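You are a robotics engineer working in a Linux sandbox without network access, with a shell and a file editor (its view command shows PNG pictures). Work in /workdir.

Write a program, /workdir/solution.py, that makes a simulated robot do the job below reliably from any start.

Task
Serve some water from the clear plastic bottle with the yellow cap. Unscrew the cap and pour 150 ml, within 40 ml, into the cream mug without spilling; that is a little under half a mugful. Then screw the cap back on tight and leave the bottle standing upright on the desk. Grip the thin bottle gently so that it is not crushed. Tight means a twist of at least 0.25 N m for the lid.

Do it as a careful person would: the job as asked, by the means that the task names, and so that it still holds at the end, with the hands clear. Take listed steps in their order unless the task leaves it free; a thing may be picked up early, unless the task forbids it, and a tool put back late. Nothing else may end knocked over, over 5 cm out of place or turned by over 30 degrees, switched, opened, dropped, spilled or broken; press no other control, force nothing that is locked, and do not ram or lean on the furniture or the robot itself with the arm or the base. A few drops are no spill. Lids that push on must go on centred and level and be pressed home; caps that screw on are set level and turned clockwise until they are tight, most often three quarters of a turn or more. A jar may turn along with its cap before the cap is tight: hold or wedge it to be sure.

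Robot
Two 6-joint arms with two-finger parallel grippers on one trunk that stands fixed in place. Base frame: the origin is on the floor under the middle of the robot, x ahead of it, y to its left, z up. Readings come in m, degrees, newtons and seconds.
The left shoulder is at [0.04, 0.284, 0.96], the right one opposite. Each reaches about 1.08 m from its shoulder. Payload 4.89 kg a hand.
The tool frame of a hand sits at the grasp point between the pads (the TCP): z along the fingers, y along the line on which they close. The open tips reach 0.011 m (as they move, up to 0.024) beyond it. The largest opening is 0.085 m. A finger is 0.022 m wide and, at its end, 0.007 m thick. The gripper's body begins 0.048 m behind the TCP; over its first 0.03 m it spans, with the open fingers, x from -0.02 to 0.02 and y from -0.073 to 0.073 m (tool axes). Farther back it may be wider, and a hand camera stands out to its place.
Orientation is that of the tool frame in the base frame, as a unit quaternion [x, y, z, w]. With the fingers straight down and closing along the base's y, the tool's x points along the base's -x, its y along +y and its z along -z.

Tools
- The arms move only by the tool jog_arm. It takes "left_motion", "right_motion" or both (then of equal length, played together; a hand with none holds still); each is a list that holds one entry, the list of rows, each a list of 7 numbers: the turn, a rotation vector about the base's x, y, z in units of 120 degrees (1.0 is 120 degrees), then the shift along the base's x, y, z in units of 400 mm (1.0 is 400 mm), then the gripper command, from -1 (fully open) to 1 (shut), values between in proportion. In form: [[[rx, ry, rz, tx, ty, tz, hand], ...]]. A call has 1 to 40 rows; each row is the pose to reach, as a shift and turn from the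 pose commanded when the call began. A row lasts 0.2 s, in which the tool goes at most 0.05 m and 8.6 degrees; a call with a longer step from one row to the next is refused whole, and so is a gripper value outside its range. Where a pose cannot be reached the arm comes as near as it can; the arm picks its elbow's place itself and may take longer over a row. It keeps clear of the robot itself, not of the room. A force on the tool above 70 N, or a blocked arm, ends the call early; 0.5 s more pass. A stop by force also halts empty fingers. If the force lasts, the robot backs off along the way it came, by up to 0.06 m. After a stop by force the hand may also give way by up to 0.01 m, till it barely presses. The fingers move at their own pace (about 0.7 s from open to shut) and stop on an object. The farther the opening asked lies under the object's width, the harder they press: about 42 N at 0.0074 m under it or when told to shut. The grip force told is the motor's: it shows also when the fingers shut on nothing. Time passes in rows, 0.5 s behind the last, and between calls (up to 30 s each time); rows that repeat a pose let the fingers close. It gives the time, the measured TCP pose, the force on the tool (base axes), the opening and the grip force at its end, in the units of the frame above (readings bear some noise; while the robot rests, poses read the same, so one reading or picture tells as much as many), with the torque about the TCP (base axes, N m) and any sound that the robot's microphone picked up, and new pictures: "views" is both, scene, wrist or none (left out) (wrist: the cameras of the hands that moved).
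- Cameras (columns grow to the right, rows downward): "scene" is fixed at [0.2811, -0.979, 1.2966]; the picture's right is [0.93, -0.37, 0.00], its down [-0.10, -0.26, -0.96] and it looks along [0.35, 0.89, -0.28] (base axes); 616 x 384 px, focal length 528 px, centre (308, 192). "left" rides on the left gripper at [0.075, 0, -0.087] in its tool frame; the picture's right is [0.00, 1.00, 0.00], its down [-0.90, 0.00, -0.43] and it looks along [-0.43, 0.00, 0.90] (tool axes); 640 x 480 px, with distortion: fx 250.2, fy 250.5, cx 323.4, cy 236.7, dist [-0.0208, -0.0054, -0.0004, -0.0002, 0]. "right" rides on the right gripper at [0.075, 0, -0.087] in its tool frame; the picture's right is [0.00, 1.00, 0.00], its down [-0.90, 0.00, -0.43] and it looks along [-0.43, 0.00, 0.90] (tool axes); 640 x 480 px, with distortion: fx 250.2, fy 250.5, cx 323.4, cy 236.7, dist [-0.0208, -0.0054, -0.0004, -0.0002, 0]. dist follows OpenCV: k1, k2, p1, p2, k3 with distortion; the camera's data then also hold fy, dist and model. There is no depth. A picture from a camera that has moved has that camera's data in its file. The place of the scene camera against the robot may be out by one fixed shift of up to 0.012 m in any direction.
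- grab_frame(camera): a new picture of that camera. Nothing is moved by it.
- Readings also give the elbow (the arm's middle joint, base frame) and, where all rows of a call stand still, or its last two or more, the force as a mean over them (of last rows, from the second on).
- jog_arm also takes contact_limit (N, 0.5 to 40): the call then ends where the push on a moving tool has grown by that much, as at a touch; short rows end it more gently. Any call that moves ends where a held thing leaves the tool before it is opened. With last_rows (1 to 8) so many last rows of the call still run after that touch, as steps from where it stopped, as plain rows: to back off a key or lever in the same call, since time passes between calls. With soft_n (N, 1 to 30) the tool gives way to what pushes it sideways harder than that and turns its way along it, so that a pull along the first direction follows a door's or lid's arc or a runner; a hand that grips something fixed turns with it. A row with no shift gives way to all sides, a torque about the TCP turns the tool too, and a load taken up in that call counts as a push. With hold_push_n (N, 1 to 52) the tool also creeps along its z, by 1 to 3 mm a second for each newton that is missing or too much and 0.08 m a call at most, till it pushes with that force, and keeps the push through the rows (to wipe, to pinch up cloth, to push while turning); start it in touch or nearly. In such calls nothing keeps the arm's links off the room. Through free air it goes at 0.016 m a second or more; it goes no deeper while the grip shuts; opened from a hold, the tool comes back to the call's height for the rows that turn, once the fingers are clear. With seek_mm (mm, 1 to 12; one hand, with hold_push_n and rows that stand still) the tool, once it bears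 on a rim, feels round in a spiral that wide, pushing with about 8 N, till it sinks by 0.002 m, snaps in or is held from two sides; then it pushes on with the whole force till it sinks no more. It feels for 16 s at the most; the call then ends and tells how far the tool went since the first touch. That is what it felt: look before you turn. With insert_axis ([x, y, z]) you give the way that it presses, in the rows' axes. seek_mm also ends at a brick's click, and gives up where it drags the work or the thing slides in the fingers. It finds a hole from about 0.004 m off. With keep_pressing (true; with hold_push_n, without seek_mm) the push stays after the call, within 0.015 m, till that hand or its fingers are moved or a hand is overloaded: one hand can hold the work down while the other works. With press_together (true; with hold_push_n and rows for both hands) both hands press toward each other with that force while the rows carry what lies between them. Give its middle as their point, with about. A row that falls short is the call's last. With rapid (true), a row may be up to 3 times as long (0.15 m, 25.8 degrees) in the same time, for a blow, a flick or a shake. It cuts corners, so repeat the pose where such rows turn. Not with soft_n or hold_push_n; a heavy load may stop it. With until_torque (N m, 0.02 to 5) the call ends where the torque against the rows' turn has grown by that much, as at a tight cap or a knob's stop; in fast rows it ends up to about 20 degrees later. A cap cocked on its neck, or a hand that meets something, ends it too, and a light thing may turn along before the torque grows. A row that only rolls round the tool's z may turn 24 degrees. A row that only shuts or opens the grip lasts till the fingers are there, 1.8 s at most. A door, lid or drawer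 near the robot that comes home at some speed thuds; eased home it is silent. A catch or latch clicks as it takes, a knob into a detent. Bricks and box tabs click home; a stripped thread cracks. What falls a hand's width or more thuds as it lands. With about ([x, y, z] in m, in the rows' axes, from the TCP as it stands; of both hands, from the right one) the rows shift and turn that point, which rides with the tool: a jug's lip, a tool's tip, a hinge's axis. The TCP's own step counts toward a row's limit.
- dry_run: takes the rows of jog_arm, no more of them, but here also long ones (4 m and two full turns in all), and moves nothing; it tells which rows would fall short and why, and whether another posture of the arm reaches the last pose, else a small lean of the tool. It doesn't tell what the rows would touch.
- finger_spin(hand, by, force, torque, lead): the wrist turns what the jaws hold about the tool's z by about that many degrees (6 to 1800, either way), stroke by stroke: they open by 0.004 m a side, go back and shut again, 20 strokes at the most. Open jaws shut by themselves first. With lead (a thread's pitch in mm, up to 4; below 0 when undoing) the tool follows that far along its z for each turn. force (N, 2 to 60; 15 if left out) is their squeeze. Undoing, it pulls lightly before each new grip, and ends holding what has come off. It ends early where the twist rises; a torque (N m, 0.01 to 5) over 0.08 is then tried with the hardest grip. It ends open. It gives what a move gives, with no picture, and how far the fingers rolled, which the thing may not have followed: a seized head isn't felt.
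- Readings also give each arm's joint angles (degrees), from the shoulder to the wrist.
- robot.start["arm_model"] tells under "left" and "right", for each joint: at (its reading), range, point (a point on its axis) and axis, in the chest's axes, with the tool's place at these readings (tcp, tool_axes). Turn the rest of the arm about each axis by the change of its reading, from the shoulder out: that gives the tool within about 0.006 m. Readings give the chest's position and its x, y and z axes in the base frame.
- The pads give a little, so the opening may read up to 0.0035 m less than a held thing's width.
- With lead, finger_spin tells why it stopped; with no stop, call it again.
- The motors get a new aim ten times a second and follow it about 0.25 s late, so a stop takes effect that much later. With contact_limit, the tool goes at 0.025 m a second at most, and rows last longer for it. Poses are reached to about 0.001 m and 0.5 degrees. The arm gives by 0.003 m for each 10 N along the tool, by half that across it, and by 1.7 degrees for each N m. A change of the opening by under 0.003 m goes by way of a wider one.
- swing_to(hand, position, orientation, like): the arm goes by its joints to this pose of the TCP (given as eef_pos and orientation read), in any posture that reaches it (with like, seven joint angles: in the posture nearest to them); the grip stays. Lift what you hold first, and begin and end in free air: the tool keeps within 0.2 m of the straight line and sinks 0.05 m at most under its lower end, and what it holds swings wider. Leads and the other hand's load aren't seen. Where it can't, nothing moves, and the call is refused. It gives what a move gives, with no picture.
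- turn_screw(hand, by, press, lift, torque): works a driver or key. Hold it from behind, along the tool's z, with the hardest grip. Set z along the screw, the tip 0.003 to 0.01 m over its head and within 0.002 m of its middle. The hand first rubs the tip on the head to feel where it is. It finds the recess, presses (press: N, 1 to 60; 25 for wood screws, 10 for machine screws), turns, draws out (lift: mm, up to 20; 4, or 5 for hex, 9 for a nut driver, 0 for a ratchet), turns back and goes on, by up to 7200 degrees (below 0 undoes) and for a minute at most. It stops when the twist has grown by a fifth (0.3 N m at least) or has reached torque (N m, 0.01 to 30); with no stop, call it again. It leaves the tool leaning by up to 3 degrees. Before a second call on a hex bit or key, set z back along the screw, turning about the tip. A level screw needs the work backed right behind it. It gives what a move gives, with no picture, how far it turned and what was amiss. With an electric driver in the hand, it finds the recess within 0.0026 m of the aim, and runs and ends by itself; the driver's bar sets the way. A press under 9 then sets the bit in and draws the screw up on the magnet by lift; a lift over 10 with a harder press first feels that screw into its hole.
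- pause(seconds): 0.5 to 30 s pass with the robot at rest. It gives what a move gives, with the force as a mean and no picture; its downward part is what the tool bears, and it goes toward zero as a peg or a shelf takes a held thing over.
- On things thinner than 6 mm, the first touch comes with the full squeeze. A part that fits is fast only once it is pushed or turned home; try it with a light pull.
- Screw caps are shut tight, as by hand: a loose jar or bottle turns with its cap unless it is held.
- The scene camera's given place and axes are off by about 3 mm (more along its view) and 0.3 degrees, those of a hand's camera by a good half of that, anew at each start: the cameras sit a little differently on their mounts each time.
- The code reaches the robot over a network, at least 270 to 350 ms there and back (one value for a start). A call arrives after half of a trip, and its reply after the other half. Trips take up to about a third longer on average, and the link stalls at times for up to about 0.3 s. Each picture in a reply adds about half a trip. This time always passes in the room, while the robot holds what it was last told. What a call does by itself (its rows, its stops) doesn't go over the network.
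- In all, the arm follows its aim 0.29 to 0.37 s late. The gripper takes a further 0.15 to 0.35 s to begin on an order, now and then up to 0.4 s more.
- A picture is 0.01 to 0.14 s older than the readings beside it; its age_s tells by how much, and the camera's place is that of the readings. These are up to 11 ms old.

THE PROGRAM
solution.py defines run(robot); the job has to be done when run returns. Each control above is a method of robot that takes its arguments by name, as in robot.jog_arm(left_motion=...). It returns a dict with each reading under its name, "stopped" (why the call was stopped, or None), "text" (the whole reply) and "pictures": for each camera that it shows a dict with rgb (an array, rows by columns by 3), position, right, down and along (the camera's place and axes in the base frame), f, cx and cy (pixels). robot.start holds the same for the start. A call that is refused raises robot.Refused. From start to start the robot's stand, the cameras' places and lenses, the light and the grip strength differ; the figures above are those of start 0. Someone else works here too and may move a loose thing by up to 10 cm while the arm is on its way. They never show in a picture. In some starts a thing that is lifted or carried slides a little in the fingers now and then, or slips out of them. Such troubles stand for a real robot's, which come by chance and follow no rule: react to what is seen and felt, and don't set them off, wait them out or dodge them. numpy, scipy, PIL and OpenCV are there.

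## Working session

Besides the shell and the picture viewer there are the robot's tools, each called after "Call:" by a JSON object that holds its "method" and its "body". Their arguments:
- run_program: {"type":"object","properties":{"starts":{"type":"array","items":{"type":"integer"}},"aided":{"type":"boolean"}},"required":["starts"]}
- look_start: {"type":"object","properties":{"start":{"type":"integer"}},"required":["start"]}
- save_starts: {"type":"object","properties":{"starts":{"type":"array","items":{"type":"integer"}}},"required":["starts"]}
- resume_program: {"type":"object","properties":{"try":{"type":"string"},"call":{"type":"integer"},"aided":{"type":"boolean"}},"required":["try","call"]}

Start 0 reads:
time_s: 0.0
left_eef_pos: [0.5171, 0.2165, 1.1631]
left_orientation: [0.0, 1.0, 0.0, 0.0]
left_contact_force: [-0.7, 0.0, -0.5]
left_wrist_torque: [0.04, -0.01, 0.01]
left_width: 0.0852
left_grasp_force: 0.1
left_joint angles: [8.5, -1.3, 0.0, 88.3, 87.0, 90.0, 8.5]
left_elbow: [0.049, 0.4125, 1.3838]
right_eef_pos: [0.5203, -0.2085, 1.1613]
right_orientation: [0.0, 1.0, 0.0, 0.0]
right_contact_force: [0.0, 0.4, -0.4]
right_wrist_torque: [0.0, 0.0, -0.01]
right_width: 0.0852
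right_grasp_force: 0.2
right_joint angles: [9.4, -0.4, 0.0, 87.7, 87.3, 90.0, 9.4]
right_elbow: [0.0563, -0.4143, 1.3846]
chest position: [-0.0002, -0.0, 0.9601]
chest axes: [[1.0, -0.0002, 0.0], [0.0002, 1.0, 0.0], [0.0, 0.0, 1.0]]
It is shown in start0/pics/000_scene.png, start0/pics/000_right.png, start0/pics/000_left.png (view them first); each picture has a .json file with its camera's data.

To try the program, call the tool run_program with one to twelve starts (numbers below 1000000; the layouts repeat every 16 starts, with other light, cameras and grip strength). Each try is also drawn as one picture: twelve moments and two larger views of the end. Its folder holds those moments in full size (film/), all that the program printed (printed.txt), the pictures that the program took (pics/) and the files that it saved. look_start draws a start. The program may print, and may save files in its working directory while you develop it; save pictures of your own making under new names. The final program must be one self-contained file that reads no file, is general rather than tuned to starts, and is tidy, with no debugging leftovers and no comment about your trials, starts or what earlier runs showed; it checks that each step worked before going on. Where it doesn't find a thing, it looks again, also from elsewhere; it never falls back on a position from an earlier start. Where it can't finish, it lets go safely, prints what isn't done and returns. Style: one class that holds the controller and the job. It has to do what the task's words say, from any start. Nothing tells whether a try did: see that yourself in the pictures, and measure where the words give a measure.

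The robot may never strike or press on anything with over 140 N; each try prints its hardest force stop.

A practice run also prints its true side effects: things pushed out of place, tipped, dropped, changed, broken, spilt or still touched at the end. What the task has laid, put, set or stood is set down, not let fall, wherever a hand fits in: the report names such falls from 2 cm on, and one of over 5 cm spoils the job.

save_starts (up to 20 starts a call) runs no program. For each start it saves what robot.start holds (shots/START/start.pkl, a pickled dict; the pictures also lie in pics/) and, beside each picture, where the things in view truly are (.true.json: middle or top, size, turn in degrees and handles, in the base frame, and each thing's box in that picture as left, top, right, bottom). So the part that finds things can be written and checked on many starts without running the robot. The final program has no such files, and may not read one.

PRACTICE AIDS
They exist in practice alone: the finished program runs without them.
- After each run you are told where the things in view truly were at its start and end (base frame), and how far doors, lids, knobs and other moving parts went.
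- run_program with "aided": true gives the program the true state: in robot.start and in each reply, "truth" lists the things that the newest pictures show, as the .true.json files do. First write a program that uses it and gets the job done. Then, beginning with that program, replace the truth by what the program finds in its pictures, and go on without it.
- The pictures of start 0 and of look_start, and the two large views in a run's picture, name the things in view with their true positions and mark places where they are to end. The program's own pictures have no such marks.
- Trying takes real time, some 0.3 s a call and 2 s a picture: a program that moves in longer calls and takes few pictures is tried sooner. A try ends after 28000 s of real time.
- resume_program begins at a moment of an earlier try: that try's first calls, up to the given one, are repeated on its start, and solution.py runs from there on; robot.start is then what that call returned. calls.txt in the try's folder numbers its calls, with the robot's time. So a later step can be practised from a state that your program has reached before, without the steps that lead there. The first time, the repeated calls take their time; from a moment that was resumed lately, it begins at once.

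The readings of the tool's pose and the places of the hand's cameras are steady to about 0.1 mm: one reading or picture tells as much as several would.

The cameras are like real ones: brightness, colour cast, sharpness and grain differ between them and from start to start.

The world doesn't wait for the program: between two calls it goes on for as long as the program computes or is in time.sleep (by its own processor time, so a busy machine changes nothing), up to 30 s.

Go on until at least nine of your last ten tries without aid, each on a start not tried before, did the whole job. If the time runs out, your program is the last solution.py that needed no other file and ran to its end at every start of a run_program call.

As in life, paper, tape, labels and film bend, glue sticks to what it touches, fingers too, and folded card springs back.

```bash
cd /workdir; ls -laR . | head -50; cat start0/pics/*.json; nproc; free -g; python3 -V; python3 -c "import numpy, scipy, cv2, PIL; print(numpy.__version__, scipy.__version__, cv2.__version__, PIL.__version__)"; pip list 2>/dev/null
```

```text
.:
total 16
drwxr-xr-x  4 agent agent 4096 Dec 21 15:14 .
drwxr-xr-x 22 root  root  4096 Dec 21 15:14 ..
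drwxr-xr-x  2 agent agent 4096 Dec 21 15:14 pics
drwxr-xr-x  3 agent agent 4096 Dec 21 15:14 start0

./pics:
total 8
drwxr-xr-x 2 agent agent 4096 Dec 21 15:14 .
drwxr-xr-x 4 agent agent 4096 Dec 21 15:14 ..

./start0:
total 12
drwxr-xr-x 3 agent agent 4096 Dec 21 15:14 .
drwxr-xr-x 4 agent agent 4096 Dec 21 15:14 ..
drwxr-xr-x 2 agent agent 4096 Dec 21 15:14 pics

./start0/pics:
total 932
drwxr-xr-x 2 agent agent   4096 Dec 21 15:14 .
drwxr-xr-x 3 agent agent   4096 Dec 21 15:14 ..
-rw-r--r-- 1 agent agent    276 Jan  1  1970 000_left.json
-rw-r--r-- 1 agent agent 311651 Jan  1  1970 000_left.png
-rw-r--r-- 1 agent agent    274 Jan  1  1970 000_right.json
-rw-r--r-- 1 agent agent 318423 Jan  1  1970 000_right.png
-rw-r--r-- 1 agent agent    196 Jan  1  1970 000_scene.json
-rw-r--r-- 1 agent agent 296271 Jan  1  1970 000_scene.png
{"position": [0.4423, 0.2171, 1.2507], "right": [0.0005, 1.0, 0.0011], "down": [0.9025, -0.0009, 0.4307], "along": [0.4307, 0.0008, -0.9025], "f": 250.2, "cx": 323.4, "cy": 236.7, "fy": 250.5, "dist": [-0.0208, -0.0054, -0.0004, -0.0002, 0], "model": "radial", "age_s": 0.108}{"position": [0.4461, -0.2084, 1.2487], "right": [0.0004, 1.0, 0.0013], "down": [0.9024, -0.0009, 0.431], "along": [0.431, 0.001, -0.9024], "f": 250.2, "cx": 323.4, "cy": 236.7, "fy": 250.5, "dist": [-0.0208, -0.0054, -0.0004, -0.0002, 0], "model": "radial", "age_s": 0.103}{"position": [0.2811, -0.979, 1.2966], "right": [0.9309, -0.3652, 0.0], "down": [-0.101, -0.2576, -0.961], "along": [0.3509, 0.8946, -0.2767], "f": 527.5, "cx": 308.0, "cy": 192.0, "age_s": 0.084}2
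               total        used        free      shared  buff/cache   available
Mem:               3           0           3           0           0           3
Swap:              0           0           0
Python 3.13.15
2.3.5 1.16.1 4.12.0 12.3.0
```

View /workdir/start0/pics/000_scene.png

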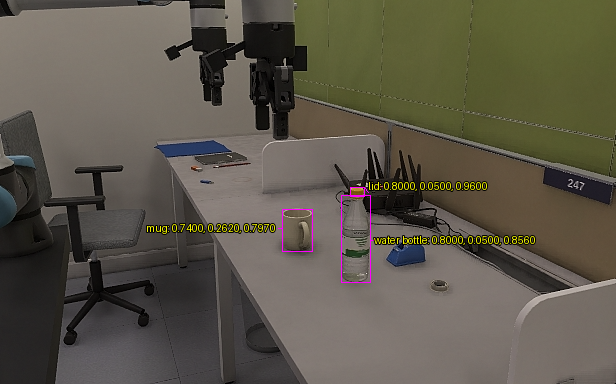

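View /workdir/start0/pics/000_right.png

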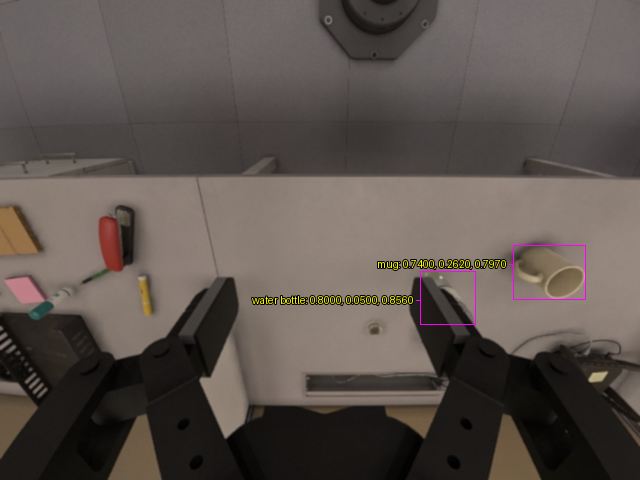

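View /workdir/start0/pics/000_left.png

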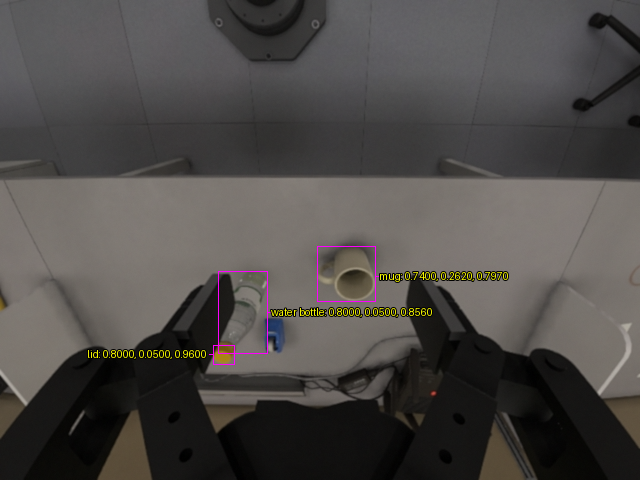

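Call:
{"method": "save_starts", "body": {"starts": [0,1,2,3,4,5,6,7,8,9,10,11,12,13,14,15]}}

```text
shots/0: start.pkl, pics/000_scene.true.json, pics/000_right.true.json, pics/000_left.true.json
shots/1: start.pkl, pics/000_scene.true.json, pics/000_right.true.json, pics/000_left.true.json
shots/2: start.pkl, pics/000_scene.true.json, pics/000_right.true.json, pics/000_left.true.json
shots/3: start.pkl, pics/000_scene.true.json, pics/000_right.true.json, pics/000_left.true.json
shots/4: start.pkl, pics/000_scene.true.json, pics/000_right.true.json, pics/000_left.true.json
shots/5: start.pkl, pics/000_scene.true.json, pics/000_right.true.json, pics/000_left.true.json
shots/6: start.pkl, pics/000_scene.true.json, pics/000_right.true.json, pics/000_left.true.json
shots/7: start.pkl, pics/000_scene.true.json, pics/000_right.true.json, pics/000_left.true.json
shots/8: start.pkl, pics/000_scene.true.json, pics/000_right.true.json, pics/000_left.true.json
shots/9: start.pkl, pics/000_scene.true.json, pics/000_right.true.json, pics/000_left.true.json
shots/10: start.pkl, pics/000_scene.true.json, pics/000_right.true.json, pics/000_left.true.json
shots/11: start.pkl, pics/000_scene.true.json, pics/000_right.true.json, pics/000_left.true.json
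shots/12: start.pkl, pics/000_scene.true.json, pics/000_right.true.json, pics/000_left.true.json
shots/13: start.pkl, pics/000_scene.true.json, pics/000_right.true.json, pics/000_left.true.json
shots/14: start.pkl, pics/000_scene.true.json, pics/000_right.true.json, pics/000_left.true.json
shots/15: start.pkl, pics/000_scene.true.json, pics/000_right.true.json, pics/000_left.true.json
```

```bash
cd /workdir; cat shots/0/pics/000_scene.true.json; echo; python3 -c "
import pickle,json
d=pickle.load(open('shots/0/start.pkl','rb'))
for k,v in d.items():
    if k=='pictures':
        for c,p in v.items(): print(c,{kk:(vv if kk!='rgb' else vv.shape) for kk,vv in p.items()})
    else: print(k,repr(v))
for i in range(16):
    d=pickle.load(open(f'shots/{i}/start.pkl','rb'))
    t=json.load(open(f'shots/{i}/pics/000_scene.true.json'))
    print(i,d['left_eef_pos'],d['right_eef_pos'],d['pictures']['scene']['position'],d['pictures']['scene']['along'],d['pictures']['scene']['f'])
    print('   ',t)
"
```

```text
{"time_s": 0.0, "things": [{"name": "water bottle", "centre": [0.8, 0.05, 0.856], "size": [0.064, 0.064, 0.213], "yaw": 0.0, "tilt": 0, "foot_top_z": [0.75, 0.963], "box": [341, 195, 370, 282]}, {"name": "mug", "centre": [0.74, 0.262, 0.797], "size": [0.116, 0.078, 0.095], "yaw": -90.0, "tilt": 0, "foot_top_z": [0.75, 0.845], "handles": [[0.74, 0.208, 0.805]], "box": [282, 209, 312, 251]}, {"name": "lid", "centre": [0.8, 0.05, 0.96], "size": [0.032, 0.032, 0.013], "yaw": 0.0, "tilt": 0, "foot_top_z": [0.953, 0.966], "box": [350, 187, 364, 196]}]}
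stopped None
text 'time_s: 0.0\nleft_eef_pos: [0.5171, 0.2165, 1.1631]\nleft_orientation: [0.0, 1.0, 0.0, 0.0]\nleft_contact_force: [-0.7, 0.0, -0.5]\nleft_wrist_torque: [0.04, -0.01, 0.01]\nleft_width: 0.0852\nleft_grasp_force: 0.1\nleft_joint angles: [8.5, -1.3, 0.0, 88.3, 87.0, 90.0, 8.5]\nleft_elbow: [0.049, 0.4125, 1.3838]\nright_eef_pos: [0.5203, -0.2085, 1.1613]\nright_orientation: [0.0, 1.0, 0.0, 0.0]\nright_contact_force: [0.0, 0.4, -0.4]\nright_wrist_torque: [0.0, 0.0, -0.01]\nright_width: 0.0852\nright_grasp_force: 0.2\nright_joint angles: [9.4, -0.4, 0.0, 87.7, 87.3, 90.0, 9.4]\nright_elbow: [0.0563, -0.4143, 1.3846]\nchest position: [-0.0002, -0.0, 0.9601]\nchest axes: [[1.0, -0.0002, 0.0], [0.0002, 1.0, 0.0], [0.0, 0.0, 1.0]]'
time_s 0.0
left_eef_pos [0.5171, 0.2165, 1.1631]
left_orientation [0.0, 1.0, 0.0, 0.0]
left_contact_force [-0.7, 0.0, -0.5]
left_wrist_torque [0.04, -0.01, 0.01]
left_width 0.0852
left_grasp_force 0.1
left_joint angles [8.5, -1.3, 0.0, 88.3, 87.0, 90.0, 8.5]
left_elbow [0.049, 0.4125, 1.3838]
right_eef_pos [0.5203, -0.2085, 1.1613]
right_orientation [0.0, 1.0, 0.0, 0.0]
right_contact_force [0.0, 0.4, -0.4]
right_wrist_torque [0.0, 0.0, -0.01]
right_width 0.0852
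right_grasp_force 0.2
right_joint angles [9.4, -0.4, 0.0, 87.7, 87.3, 90.0, 9.4]
right_elbow [0.0563, -0.4143, 1.3846]
chest position [-0.0002, -0.0, 0.9601]
chest axes [[1.0, -0.0002, 0.0], [0.0002, 1.0, 0.0], [0.0, 0.0, 1.0]]
scene {'position': array([ 0.2811, -0.979 ,  1.2966]), 'right': array([ 0.9309, -0.3652,  0.    ]), 'down': array([-0.101 , -0.2576, -0.961 ]), 'along': array([ 0.3509,  0.8946, -0.2767]), 'f': 527.5, 'cx': 308.0, 'cy': 192.0, 'age_s': 0.084, 'rgb': (384, 616, 3)}
right {'position': array([ 0.4461, -0.2084,  1.2487]), 'right': array([4.0e-04, 1.0e+00, 1.3e-03]), 'down': array([ 9.024e-01, -9.000e-04,  4.310e-01]), 'along': array([ 0.431 ,  0.001 , -0.9024]), 'f': 250.2, 'cx': 323.4, 'cy': 236.7, 'fy': 250.5, 'dist': array([-0.0208, -0.0054, -0.0004, -0.0002,  0.    ]), 'model': 'radial', 'age_s': 0.103, 'rgb': (480, 640, 3)}
left {'position': array([0.4423, 0.2171, 1.2507]), 'right': array([5.0e-04, 1.0e+00, 1.1e-03]), 'down': array([ 9.025e-01, -9.000e-04,  4.307e-01]), 'along': array([ 4.307e-01,  8.000e-04, -9.025e-01]), 'f': 250.2, 'cx': 323.4, 'cy': 236.7, 'fy': 250.5, 'dist': array([-0.0208, -0.0054, -0.0004, -0.0002,  0.    ]), 'model': 'radial', 'age_s': 0.108, 'rgb': (480, 640, 3)}
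arm_model {'left': {'at': [8.47, -1.27, 0.0, 88.29, 87.02, 90.0, 8.45], 'range': [[-170.0, 170.0], [-95.0, 112.0], [0.0, 0.0], [2.0, 164.0], [-66.0, 273.0], [-170.0, 170.0], [-175.0, 175.0]], 'point': [[0.06, 0.42, 0.0], [0.0397, 0.2835, 0.0], [0.0397, 0.2835, 0.0], [0.0497, 0.4145, 0.4249], [0.4369, 0.3568, 0.4453], [0.4182, 0.2312, 0.4453], [0.5171, 0.2165, 0.3453]], 'axis': [[0.0, 0.0, -1.0], [0.1472, 0.9891, 0.0], [0.0, 0.0, 0.0], [0.1472, 0.9891, 0.0], [-0.1472, -0.9891, 0.0], [0.9891, -0.1472, 0.0], [0.0, 0.0001, 1.0]], 'slides': [False, False, False, False, False, False, False], 'tcp': [0.5171, 0.2165, 0.2032], 'tool_axes': [[-1.0, 0.0002, 0.0], [0.0002, 1.0, -0.0001], [0.0, -0.0001, -1.0]]}, 'right': {'at': [9.37, -0.37, 0.0, 87.71, 87.34, 90.0, 9.39], 'range': [[-170.0, 170.0], [-95.0, 112.0], [0.0, 0.0], [2.0, 164.0], [-66.0, 273.0], [-170.0, 170.0], [-175.0, 175.0]], 'point': [[0.06, -0.42, 0.0], [0.0375, -0.2838, 0.0], [0.0375, -0.2838, 0.0], [0.0561, -0.4135, 0.425], [0.4425, -0.3498, 0.4432], [0.4218, -0.2245, 0.4432], [0.5205, -0.2082, 0.3432]], 'axis': [[0.0, 0.0, 1.0], [-0.1629, 0.9866, 0.0], [0.0, 0.0, 0.0], [-0.1629, 0.9866, 0.0], [0.1629, -0.9866, 0.0], [-0.9866, -0.1629, -0.0001], [0.0001, 0.0001, -1.0]], 'slides': [False, False, False, False, False, False, False], 'tcp': [0.5205, -0.2082, 0.2012], 'tool_axes': [[-1.0, 0.0002, -0.0001], [0.0002, 1.0, 0.0001], [0.0001, 0.0001, -1.0]]}}
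0 [0.5171, 0.2165, 1.1631] [0.5203, -0.2085, 1.1613] [ 0.2811 -0.979   1.2966] [ 0.3509  0.8946 -0.2767] 527.5
    {'time_s': 0.0, 'things': [{'name': 'water bottle', 'centre': [0.8, 0.05, 0.856], 'size': [0.064, 0.064, 0.213], 'yaw': 0.0, 'tilt': 0, 'foot_top_z': [0.75, 0.963], 'box': [341, 195, 370, 282]}, {'name': 'mug', 'centre': [0.74, 0.262, 0.797], 'size': [0.116, 0.078, 0.095], 'yaw': -90.0, 'tilt': 0, 'foot_top_z': [0.75, 0.845], 'handles': [[0.74, 0.208, 0.805]], 'box': [282, 209, 312, 251]}, {'name': 'lid', 'centre': [0.8, 0.05, 0.96], 'size': [0.032, 0.032, 0.013], 'yaw': 0.0, 'tilt': 0, 'foot_top_z': [0.953, 0.966], 'box': [350, 187, 364, 196]}]}
1 [0.579, 0.2458, 1.133] [0.5149, -0.2217, 1.1802] [ 1.1771 -0.5133  1.3002] [-0.6635  0.5933 -0.4558] 431.2
    {'time_s': 0.0, 'things': [{'name': 'water bottle', 'centre': [0.8, 0.0, 0.856], 'size': [0.064, 0.064, 0.213], 'yaw': 0.0, 'tilt': 0, 'foot_top_z': [0.75, 0.963], 'box': [360, 202, 401, 309]}, {'name': 'mug', 'centre': [0.74, 0.212, 0.797], 'size': [0.116, 0.078, 0.095], 'yaw': -90.0, 'tilt': 0, 'foot_top_z': [0.75, 0.845], 'handles': [[0.74, 0.158, 0.805]], 'box': [403, 194, 447, 248]}, {'name': 'lid', 'centre': [0.8, 0.0, 0.96], 'size': [0.032, 0.032, 0.013], 'yaw': 0.0, 'tilt': 0, 'foot_top_z': [0.953, 0.966], 'box': [376, 191, 396, 206]}]}
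2 [0.46, 0.1151, 1.1938] [0.4741, -0.299, 1.1992] [1.1506 0.526  1.2736] [-0.6356 -0.6774 -0.3703] 485.8
    {'time_s': 0.0, 'things': [{'name': 'water bottle', 'centre': [0.8, -0.05, 0.856], 'size': [0.064, 0.064, 0.213], 'yaw': 0.0, 'tilt': 0, 'foot_top_z': [0.75, 0.963], 'box': [202, 223, 247, 343]}, {'name': 'mug', 'centre': [0.74, 0.162, 0.797], 'size': [0.116, 0.078, 0.095], 'yaw': -90.0, 'tilt': 0, 'foot_top_z': [0.75, 0.845], 'handles': [[0.74, 0.108, 0.805]], 'box': [317, 316, 387, 384]}, {'name': 'lid', 'centre': [0.8, -0.05, 0.96], 'size': [0.032, 0.032, 0.013], 'yaw': 0.0, 'tilt': 0, 'foot_top_z': [0.953, 0.966], 'box': [209, 210, 230, 226]}]}
3 [0.4802, 0.289, 1.1583] [0.5141, -0.2231, 1.1094] [1.1352 0.6502 1.1588] [-0.6455 -0.7276 -0.2321] 478.1
    {'time_s': 0.0, 'things': [{'name': 'water bottle', 'centre': [0.8, 0.05, 0.856], 'size': [0.064, 0.064, 0.213], 'yaw': 0.0, 'tilt': 0, 'foot_top_z': [0.75, 0.963], 'box': [186, 215, 233, 351]}, {'name': 'mug', 'centre': [0.74, 0.262, 0.797], 'size': [0.116, 0.078, 0.095], 'yaw': -90.0, 'tilt': 0, 'foot_top_z': [0.75, 0.845], 'handles': [[0.74, 0.208, 0.805]], 'box': [305, 313, 380, 384]}, {'name': 'lid', 'centre': [0.8, 0.05, 0.96], 'size': [0.032, 0.032, 0.013], 'yaw': 0.0, 'tilt': 0, 'foot_top_z': [0.953, 0.966], 'box': [194, 204, 217, 218]}]}
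4 [0.5571, 0.2347, 1.118] [0.5279, -0.1882, 1.1611] [ 1.1411 -0.5533  1.2874] [-0.6235  0.6447 -0.4423] 427.0
    {'time_s': 0.0, 'things': [{'name': 'water bottle', 'centre': [0.8, 0.0, 0.856], 'size': [0.064, 0.064, 0.213], 'yaw': 0.0, 'tilt': 0, 'foot_top_z': [0.75, 0.963], 'box': [366, 198, 407, 304]}, {'name': 'mug', 'centre': [0.74, 0.212, 0.797], 'size': [0.116, 0.078, 0.095], 'yaw': -90.0, 'tilt': 0, 'foot_top_z': [0.75, 0.845], 'handles': [[0.74, 0.158, 0.805]], 'box': [403, 190, 443, 243]}, {'name': 'lid', 'centre': [0.8, 0.0, 0.96], 'size': [0.032, 0.032, 0.013], 'yaw': 0.0, 'tilt': 0, 'foot_top_z': [0.953, 0.966], 'box': [383, 187, 402, 202]}]}
5 [0.5372, 0.161, 1.1445] [0.4916, -0.269, 1.1542] [1.043  0.5883 1.2996] [-0.4891 -0.7633 -0.4222] 491.1
    {'time_s': 0.0, 'things': [{'name': 'water bottle', 'centre': [0.8, -0.05, 0.856], 'size': [0.064, 0.064, 0.213], 'yaw': 0.0, 'tilt': 0, 'foot_top_z': [0.75, 0.963], 'box': [202, 211, 247, 329]}, {'name': 'mug', 'centre': [0.74, 0.162, 0.797], 'size': [0.116, 0.078, 0.095], 'yaw': -90.0, 'tilt': 0, 'foot_top_z': [0.75, 0.845], 'handles': [[0.74, 0.108, 0.805]], 'box': [304, 320, 369, 384]}, {'name': 'lid', 'centre': [0.8, -0.05, 0.96], 'size': [0.032, 0.032, 0.013], 'yaw': 0.0, 'tilt': 0, 'foot_top_z': [0.953, 0.966], 'box': [208, 199, 229, 215]}]}
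6 [0.6085, 0.2598, 1.1381] [0.5917, -0.1949, 1.1058] [ 1.225  -0.4167  1.2882] [-0.7201  0.5378 -0.4383] 441.3
    {'time_s': 0.0, 'things': [{'name': 'water bottle', 'centre': [0.8, 0.05, 0.856], 'size': [0.064, 0.064, 0.213], 'yaw': 0.0, 'tilt': 0, 'foot_top_z': [0.75, 0.963], 'box': [358, 205, 400, 317]}, {'name': 'mug', 'centre': [0.74, 0.262, 0.797], 'size': [0.116, 0.078, 0.095], 'yaw': -90.0, 'tilt': 0, 'foot_top_z': [0.75, 0.845], 'handles': [[0.74, 0.208, 0.805]], 'box': [409, 201, 458, 258]}, {'name': 'lid', 'centre': [0.8, 0.05, 0.96], 'size': [0.032, 0.032, 0.013], 'yaw': 0.0, 'tilt': 0, 'foot_top_z': [0.953, 0.966], 'box': [373, 194, 394, 210]}]}
7 [0.5347, 0.1686, 1.1209] [0.554, -0.2238, 1.1511] [ 1.1875 -0.5034  1.299 ] [-0.6717  0.5855 -0.4538] 432.7
    {'time_s': 0.0, 'things': [{'name': 'water bottle', 'centre': [0.8, 0.0, 0.856], 'size': [0.064, 0.064, 0.213], 'yaw': 0.0, 'tilt': 0, 'foot_top_z': [0.75, 0.963], 'box': [355, 202, 396, 309]}, {'name': 'mug', 'centre': [0.74, 0.212, 0.797], 'size': [0.116, 0.078, 0.095], 'yaw': -90.0, 'tilt': 0, 'foot_top_z': [0.75, 0.845], 'handles': [[0.74, 0.158, 0.805]], 'box': [400, 194, 445, 248]}, {'name': 'lid', 'centre': [0.8, 0.0, 0.96], 'size': [0.032, 0.032, 0.013], 'yaw': 0.0, 'tilt': 0, 'foot_top_z': [0.953, 0.966], 'box': [371, 190, 391, 206]}]}
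8 [0.5954, 0.2418, 1.128] [0.55, -0.2995, 1.1358] [1.1878 0.5615 1.122 ] [-0.6753 -0.7206 -0.157 ] 527.5
    {'time_s': 0.0, 'things': [{'name': 'water bottle', 'centre': [0.8, -0.05, 0.856], 'size': [0.064, 0.064, 0.213], 'yaw': 0.0, 'tilt': 0, 'foot_top_z': [0.75, 0.963], 'box': [191, 227, 239, 374]}, {'name': 'mug', 'centre': [0.74, 0.162, 0.797], 'size': [0.116, 0.078, 0.095], 'yaw': -90.0, 'tilt': 0, 'foot_top_z': [0.75, 0.845], 'handles': [[0.74, 0.108, 0.805]], 'box': [319, 327, 401, 384]}, {'name': 'lid', 'centre': [0.8, -0.05, 0.96], 'size': [0.032, 0.032, 0.013], 'yaw': 0.0, 'tilt': 0, 'foot_top_z': [0.953, 0.966], 'box': [201, 216, 224, 229]}]}
9 [0.4996, 0.2542, 1.1544] [0.5382, -0.156, 1.1026] [ 0.8366 -0.704   1.1366] [-0.2602  0.9362 -0.2362] 437.2
    {'time_s': 0.0, 'things': [{'name': 'water bottle', 'centre': [0.8, 0.05, 0.856], 'size': [0.064, 0.064, 0.213], 'yaw': 0.0, 'tilt': 0, 'foot_top_z': [0.75, 0.963], 'box': [382, 191, 422, 305]}, {'name': 'mug', 'centre': [0.74, 0.262, 0.797], 'size': [0.116, 0.078, 0.095], 'yaw': -90.0, 'tilt': 0, 'foot_top_z': [0.75, 0.845], 'handles': [[0.74, 0.208, 0.805]], 'box': [364, 207, 393, 256]}, {'name': 'lid', 'centre': [0.8, 0.05, 0.96], 'size': [0.032, 0.032, 0.013], 'yaw': 0.0, 'tilt': 0, 'foot_top_z': [0.953, 0.966], 'box': [396, 181, 415, 192]}]}
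10 [0.5109, 0.2304, 1.1923] [0.5292, -0.185, 1.1819] [0.1721 0.5734 1.2515] [ 0.6264 -0.6956 -0.3519] 527.5
    {'time_s': 0.0, 'things': [{'name': 'water bottle', 'centre': [0.8, 0.0, 0.856], 'size': [0.064, 0.064, 0.213], 'yaw': 0.0, 'tilt': 0, 'foot_top_z': [0.75, 0.963], 'box': [245, 177, 283, 289]}, {'name': 'mug', 'centre': [0.74, 0.212, 0.797], 'size': [0.116, 0.078, 0.095], 'yaw': -90.0, 'tilt': 0, 'foot_top_z': [0.75, 0.845], 'handles': [[0.74, 0.158, 0.805]], 'box': [144, 284, 220, 370]}, {'name': 'lid', 'centre': [0.8, 0.0, 0.96], 'size': [0.032, 0.032, 0.013], 'yaw': 0.0, 'tilt': 0, 'foot_top_z': [0.953, 0.966], 'box': [253, 166, 271, 179]}]}
11 [0.5257, 0.1949, 1.0951] [0.5203, -0.2079, 1.1239] [ 0.207  -0.6785  1.1217] [ 0.6011  0.7818 -0.1658] 527.5
    {'time_s': 0.0, 'things': [{'name': 'water bottle', 'centre': [0.8, -0.05, 0.856], 'size': [0.064, 0.064, 0.213], 'yaw': 0.0, 'tilt': 0, 'foot_top_z': [0.75, 0.963], 'box': [341, 202, 381, 325]}, {'name': 'mug', 'centre': [0.74, 0.162, 0.797], 'size': [0.116, 0.078, 0.095], 'yaw': -90.0, 'tilt': 0, 'foot_top_z': [0.75, 0.845], 'handles': [[0.74, 0.108, 0.805]], 'box': [238, 237, 282, 294]}, {'name': 'lid', 'centre': [0.8, -0.05, 0.96], 'size': [0.032, 0.032, 0.013], 'yaw': 0.0, 'tilt': 0, 'foot_top_z': [0.953, 0.966], 'box': [353, 192, 372, 203]}]}
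12 [0.5752, 0.2453, 1.134] [0.5186, -0.213, 1.2023] [ 0.1213 -0.9715  1.2311] [ 0.4895  0.846  -0.2113] 527.5
    {'time_s': 0.0, 'things': [{'name': 'water bottle', 'centre': [0.8, 0.0, 0.856], 'size': [0.064, 0.064, 0.213], 'yaw': 0.0, 'tilt': 0, 'foot_top_z': [0.75, 0.963], 'box': [337, 197, 365, 284]}, {'name': 'mug', 'centre': [0.74, 0.212, 0.797], 'size': [0.116, 0.078, 0.095], 'yaw': -90.0, 'tilt': 0, 'foot_top_z': [0.75, 0.845], 'handles': [[0.74, 0.158, 0.805]], 'box': [268, 219, 299, 261]}, {'name': 'lid', 'centre': [0.8, 0.0, 0.96], 'size': [0.032, 0.032, 0.013], 'yaw': 0.0, 'tilt': 0, 'foot_top_z': [0.953, 0.966], 'box': [345, 189, 358, 198]}]}
13 [0.541, 0.2463, 1.0961] [0.574, -0.2471, 1.1542] [ 0.763  -0.765   1.3018] [-0.139   0.8814 -0.4515] 418.6
    {'time_s': 0.0, 'things': [{'name': 'water bottle', 'centre': [0.8, -0.05, 0.856], 'size': [0.064, 0.064, 0.213], 'yaw': 0.0, 'tilt': 0, 'foot_top_z': [0.75, 0.963], 'box': [364, 187, 400, 283]}, {'name': 'mug', 'centre': [0.74, 0.162, 0.797], 'size': [0.116, 0.078, 0.095], 'yaw': -90.0, 'tilt': 0, 'foot_top_z': [0.75, 0.845], 'handles': [[0.74, 0.108, 0.805]], 'box': [341, 177, 374, 224]}, {'name': 'lid', 'centre': [0.8, -0.05, 0.96], 'size': [0.032, 0.032, 0.013], 'yaw': 0.0, 'tilt': 0, 'foot_top_z': [0.953, 0.966], 'box': [378, 177, 396, 190]}]}
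14 [0.5307, 0.1799, 1.1316] [0.5215, -0.2057, 1.1679] [ 0.689  -0.7848  1.2737] [-0.0384  0.9107 -0.4114] 435.4
    {'time_s': 0.0, 'things': [{'name': 'water bottle', 'centre': [0.8, -0.05, 0.856], 'size': [0.064, 0.064, 0.213], 'yaw': 0.0, 'tilt': 0, 'foot_top_z': [0.75, 0.963], 'box': [362, 183, 400, 284]}, {'name': 'mug', 'centre': [0.74, 0.162, 0.797], 'size': [0.116, 0.078, 0.095], 'yaw': -90.0, 'tilt': 0, 'foot_top_z': [0.75, 0.845], 'handles': [[0.74, 0.108, 0.805]], 'box': [329, 179, 362, 227]}, {'name': 'lid', 'centre': [0.8, -0.05, 0.96], 'size': [0.032, 0.032, 0.013], 'yaw': 0.0, 'tilt': 0, 'foot_top_z': [0.953, 0.966], 'box': [377, 173, 395, 186]}]}
15 [0.538, 0.1569, 1.1756] [0.5173, -0.3155, 1.1327] [1.0951 0.5344 1.3068] [-0.5794 -0.6893 -0.4349] 496.8
    {'time_s': 0.0, 'things': [{'name': 'water bottle', 'centre': [0.8, -0.05, 0.856], 'size': [0.064, 0.064, 0.213], 'yaw': 0.0, 'tilt': 0, 'foot_top_z': [0.75, 0.963], 'box': [186, 220, 235, 343]}, {'name': 'mug', 'centre': [0.74, 0.162, 0.797], 'size': [0.116, 0.078, 0.095], 'yaw': -90.0, 'tilt': 0, 'foot_top_z': [0.75, 0.845], 'handles': [[0.74, 0.108, 0.805]], 'box': [302, 324, 374, 384]}, {'name': 'lid', 'centre': [0.8, -0.05, 0.96], 'size': [0.032, 0.032, 0.013], 'yaw': 0.0, 'tilt': 0, 'foot_top_z': [0.953, 0.966], 'box': [192, 207, 215, 225]}]}
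```

```bash
cd /workdir; mkdir -p dev; python3 -c "
import cv2,numpy as np
for cam in ['scene','left','right']:
    ims=[cv2.imread(f'shots/{i}/pics/000_{cam}.png') for i in range(16)]
    for i,m in enumerate(ims): cv2.putText(m,str(i),(5,25),0,0.9,(0,0,255),2)
    M=np.vstack([np.hstack(ims[r*4:r*4+4]) for r in range(4)])
    cv2.imwrite(f'dev/all_{cam}.png',cv2.resize(M,None,fx=0.75,fy=0.75,interpolation=cv2.INTER_AREA))
"
```

```text
(no output)
```

View /workdir/dev/all_scene.png

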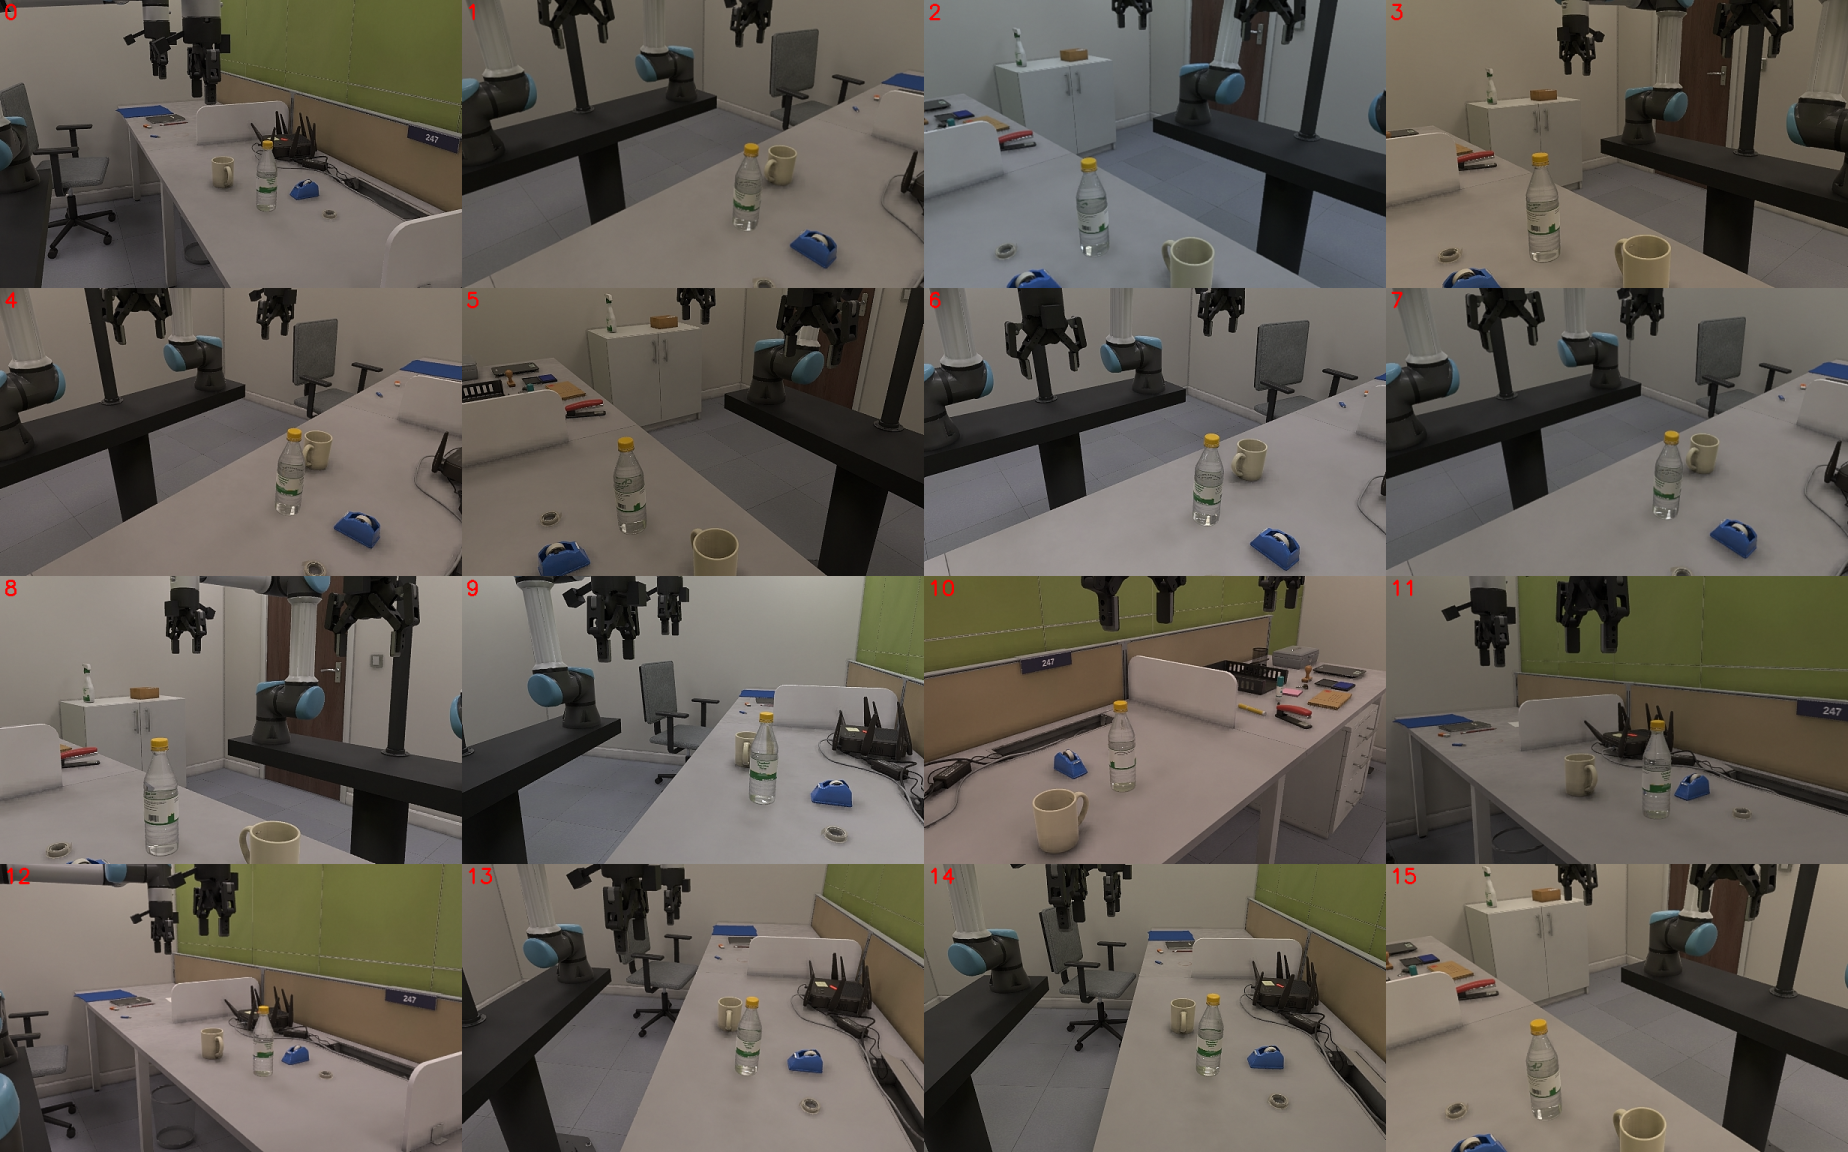

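View /workdir/dev/all_left.png

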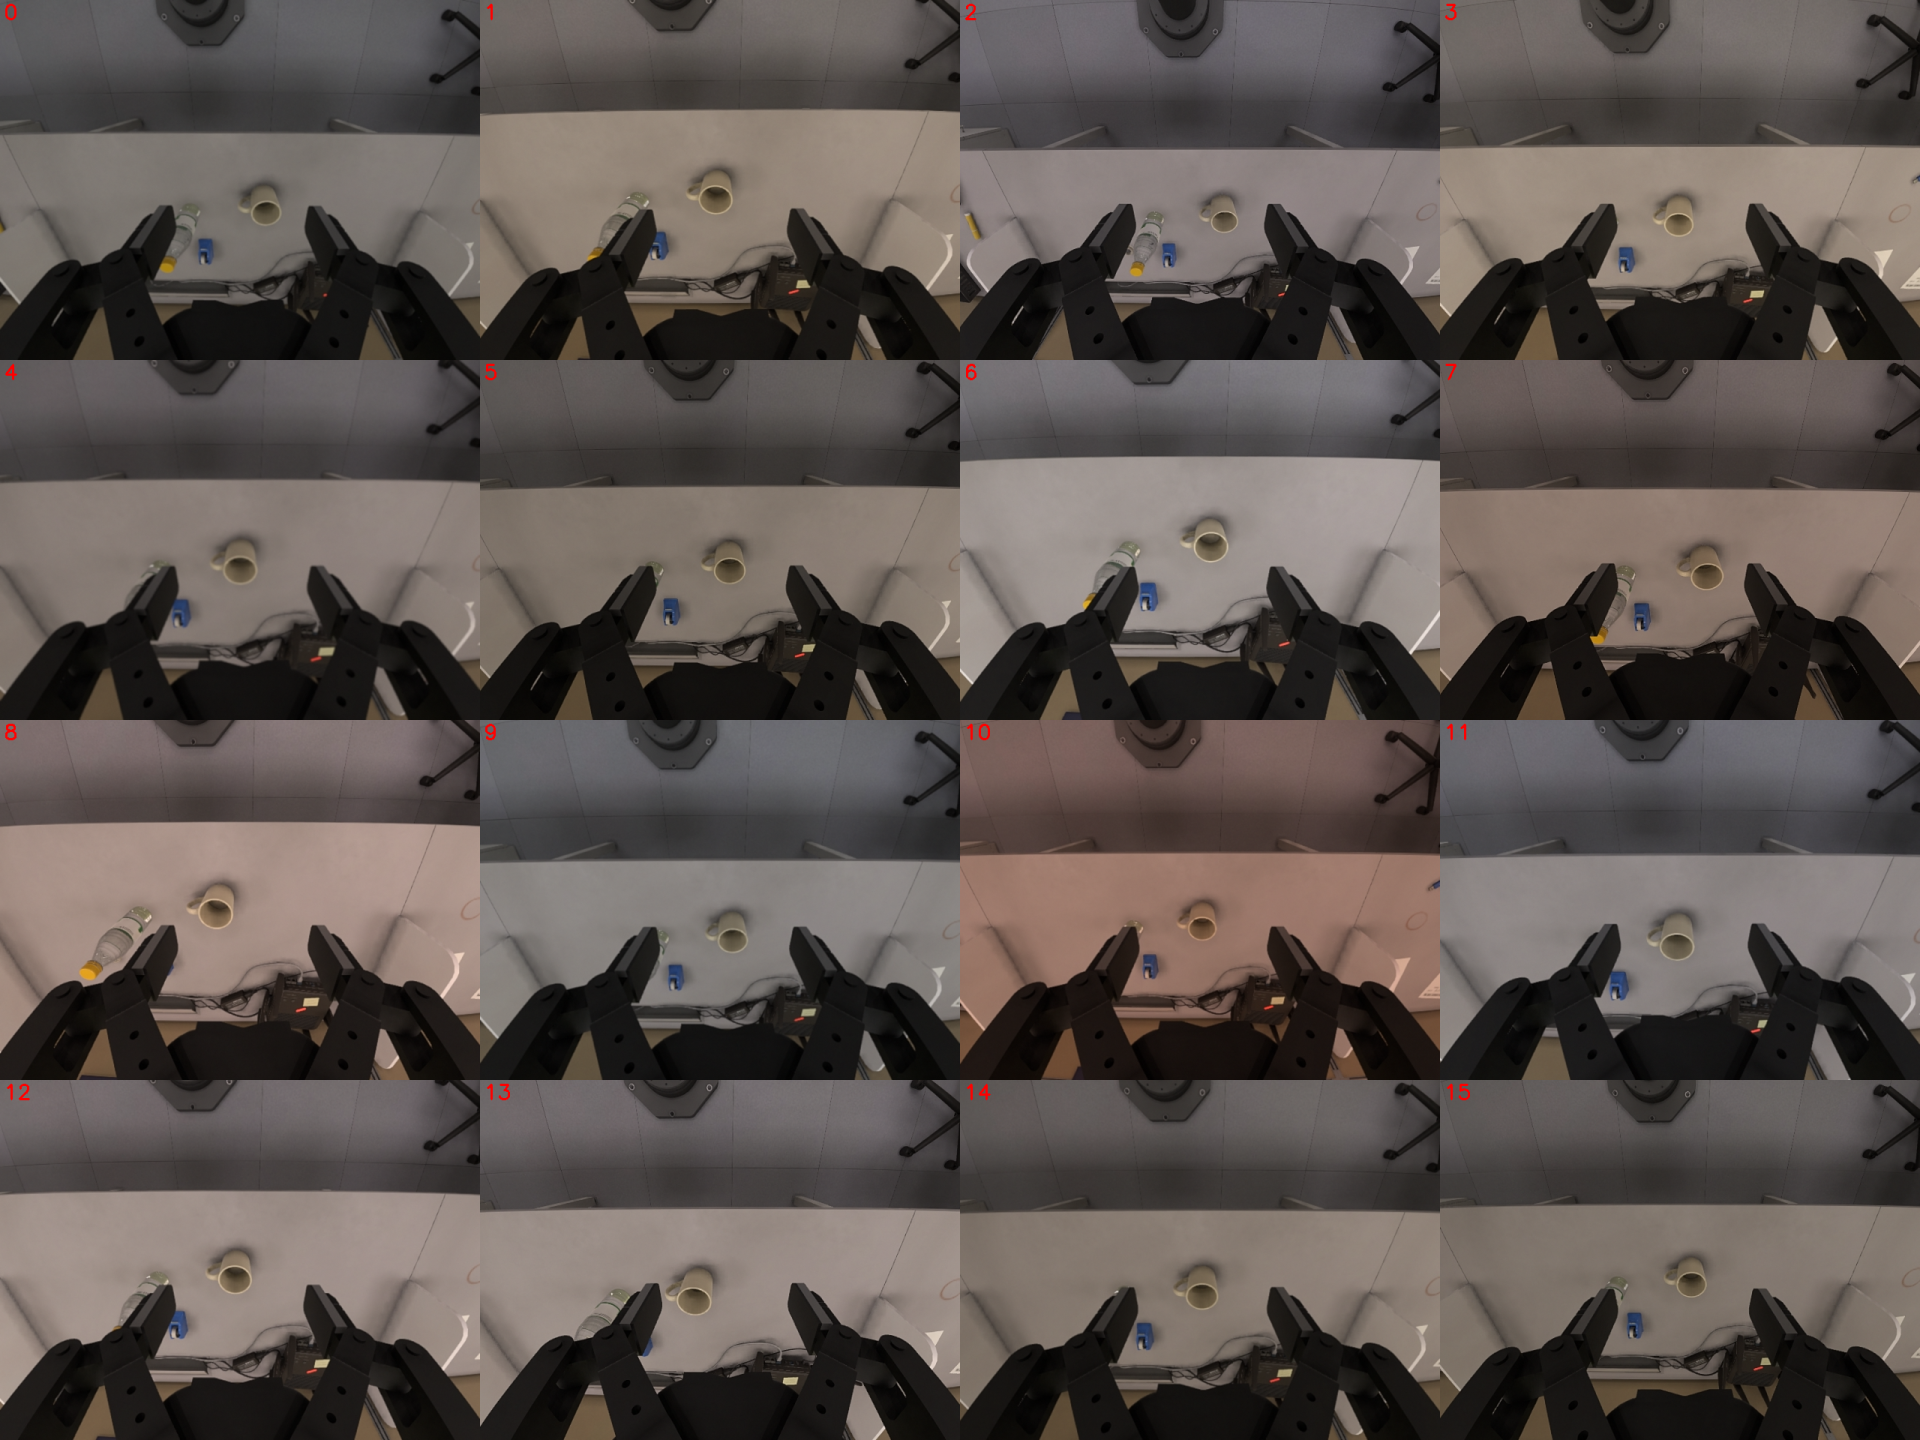

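```bash
cd /workdir; python3 -c "
import cv2,numpy as np,json
out=[]
for i in [2,3,5,8,9,10,11,15]:
    m=cv2.imread(f'shots/{i}/pics/000_scene.png'); t=json.load(open(f'shots/{i}/pics/000_scene.true.json'))['things'][0]['box']
    cx=(t[0]+t[2])//2
    c=m[t[1]-18:t[3]+6,cx-28:cx+28]
    c=cv2.resize(c,(int(c.shape[1]*680/c.shape[0]),680),interpolation=cv2.INTER_CUBIC)
    out.append(np.clip(c*1.5,0,255).astype(np.uint8))
cv2.imwrite('dev/z.png',np.hstack(out))
import pickle
for i in range(16):
    d=pickle.load(open(f'shots/{i}/start.pkl','rb'))
    p=d['pictures']['left']
    g=p['rgb'].astype(float).mean(2)[:,300:340].mean(1)
    v=np.argmax(np.diff(g)[100:230])+100.5
    r=p['along']+p['down']*(v-p['cy'])/p['fy']
    s=(0.75-p['position'][2])/r[2]
    print(i,(p['position']+s*r).round(3),p['f'],p['cx'],p['cy'],p['dist'],d['left_joint angles'],d['chest position'])
"
```

```text
0 [0.551 0.218 0.75 ] 250.2 323.4 236.7 [-0.0208 -0.0054 -0.0004 -0.0002  0.    ] [8.5, -1.3, 0.0, 88.3, 87.0, 90.0, 8.5] [-0.0002, -0.0, 0.9601]
1 [0.551 0.245 0.75 ] 250.2 323.4 236.7 [-0.0208 -0.0054 -0.0004 -0.0002  0.    ] [4.4, 5.2, 0.0, 86.0, 91.2, 90.0, 4.4] [0.0, -0.0, 0.9602]
2 [0.548 0.114 0.75 ] 250.2 323.4 236.7 [-0.0208 -0.0054 -0.0004 -0.0002  0.    ] [21.9, -0.5, 0.0, 83.1, 82.6, 90.0, 21.9] [0.0001, -0.0001, 0.96]
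3 [0.548 0.289 0.75 ] 250.2 323.4 236.7 [-0.0208 -0.0054 -0.0004 -0.0002  0.    ] [-0.4, -9.8, 0.0, 96.6, 86.9, 90.0, -0.5] [-0.0002, 0.0002, 0.9601]
4 [0.549 0.235 0.75 ] 250.2 323.4 236.7 [-0.0208 -0.0054 -0.0004 -0.0002  0.    ] [5.8, 3.0, 0.0, 90.6, 93.6, 90.0, 5.8] [0.0, -0.0, 0.9602]
5 [0.549 0.161 0.75 ] 250.2 323.4 236.7 [-0.0208 -0.0054 -0.0004 -0.0002  0.    ] [14.2, 4.6, 0.0, 85.0, 89.6, 90.0, 14.2] [-0.0001, 0.0003, 0.9599]
6 [0.552 0.259 0.75 ] 250.2 323.4 236.7 [-0.0208 -0.0054 -0.0004 -0.0002  0.    ] [2.7, 8.6, 0.0, 81.5, 90.1, 90.0, 2.7] [0.0002, 0.0001, 0.9599]
7 [0.548 0.169 0.75 ] 250.2 323.4 236.7 [-0.0208 -0.0054 -0.0004 -0.0002  0.    ] [13.4, 3.8, 0.0, 89.3, 93.1, 90.0, 13.4] [-0.0001, -0.0, 0.9599]
8 [0.55  0.241 0.75 ] 250.2 323.4 236.7 [-0.0208 -0.0054 -0.0004 -0.0002  0.    ] [4.7, 7.6, 0.0, 84.1, 91.7, 90.0, 4.7] [-0.0001, 0.0002, 0.9599]
9 [0.55  0.254 0.75 ] 250.2 323.4 236.7 [-0.0208 -0.0054 -0.0004 -0.0002  0.    ] [4.1, -5.6, 0.0, 93.6, 88.0, 90.0, 4.1] [0.0, 0.0001, 0.9599]
10 [0.551 0.231 0.75 ] 250.2 323.4 236.7 [-0.0208 -0.0054 -0.0004 -0.0002  0.    ] [6.9, -2.5, 0.0, 85.2, 82.7, 90.0, 6.9] [0.0001, 0.0001, 0.9597]
11 [0.549 0.193 0.75 ] 250.2 323.4 236.7 [-0.0208 -0.0054 -0.0004 -0.0002  0.    ] [10.8, 1.4, 0.0, 95.6, 97.0, 90.0, 10.8] [0.0, -0.0, 0.96]
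12 [0.55  0.245 0.75 ] 250.2 323.4 236.7 [-0.0208 -0.0054 -0.0004 -0.0002  0.    ] [4.5, 4.7, 0.0, 86.3, 91.1, 90.0, 4.5] [-0.0002, -0.0001, 0.96]
13 [0.551 0.246 0.75 ] 250.2 323.4 236.7 [-0.0208 -0.0054 -0.0004 -0.0002  0.    ] [4.6, 0.5, 0.0, 96.3, 96.9, 90.0, 4.6] [0.0, 0.0, 0.9601]
14 [0.55 0.18 0.75] 250.2 323.4 236.7 [-0.0208 -0.0054 -0.0004 -0.0002  0.    ] [12.3, 2.6, 0.0, 89.0, 91.6, 90.0, 12.3] [0.0001, -0.0002, 0.9601]
15 [0.552 0.156 0.75 ] 250.2 323.4 236.7 [-0.0208 -0.0054 -0.0004 -0.0002  0.    ] [14.6, 5.2, 0.0, 79.8, 85.0, 90.0, 14.6] [0.0001, -0.0001, 0.96]
```

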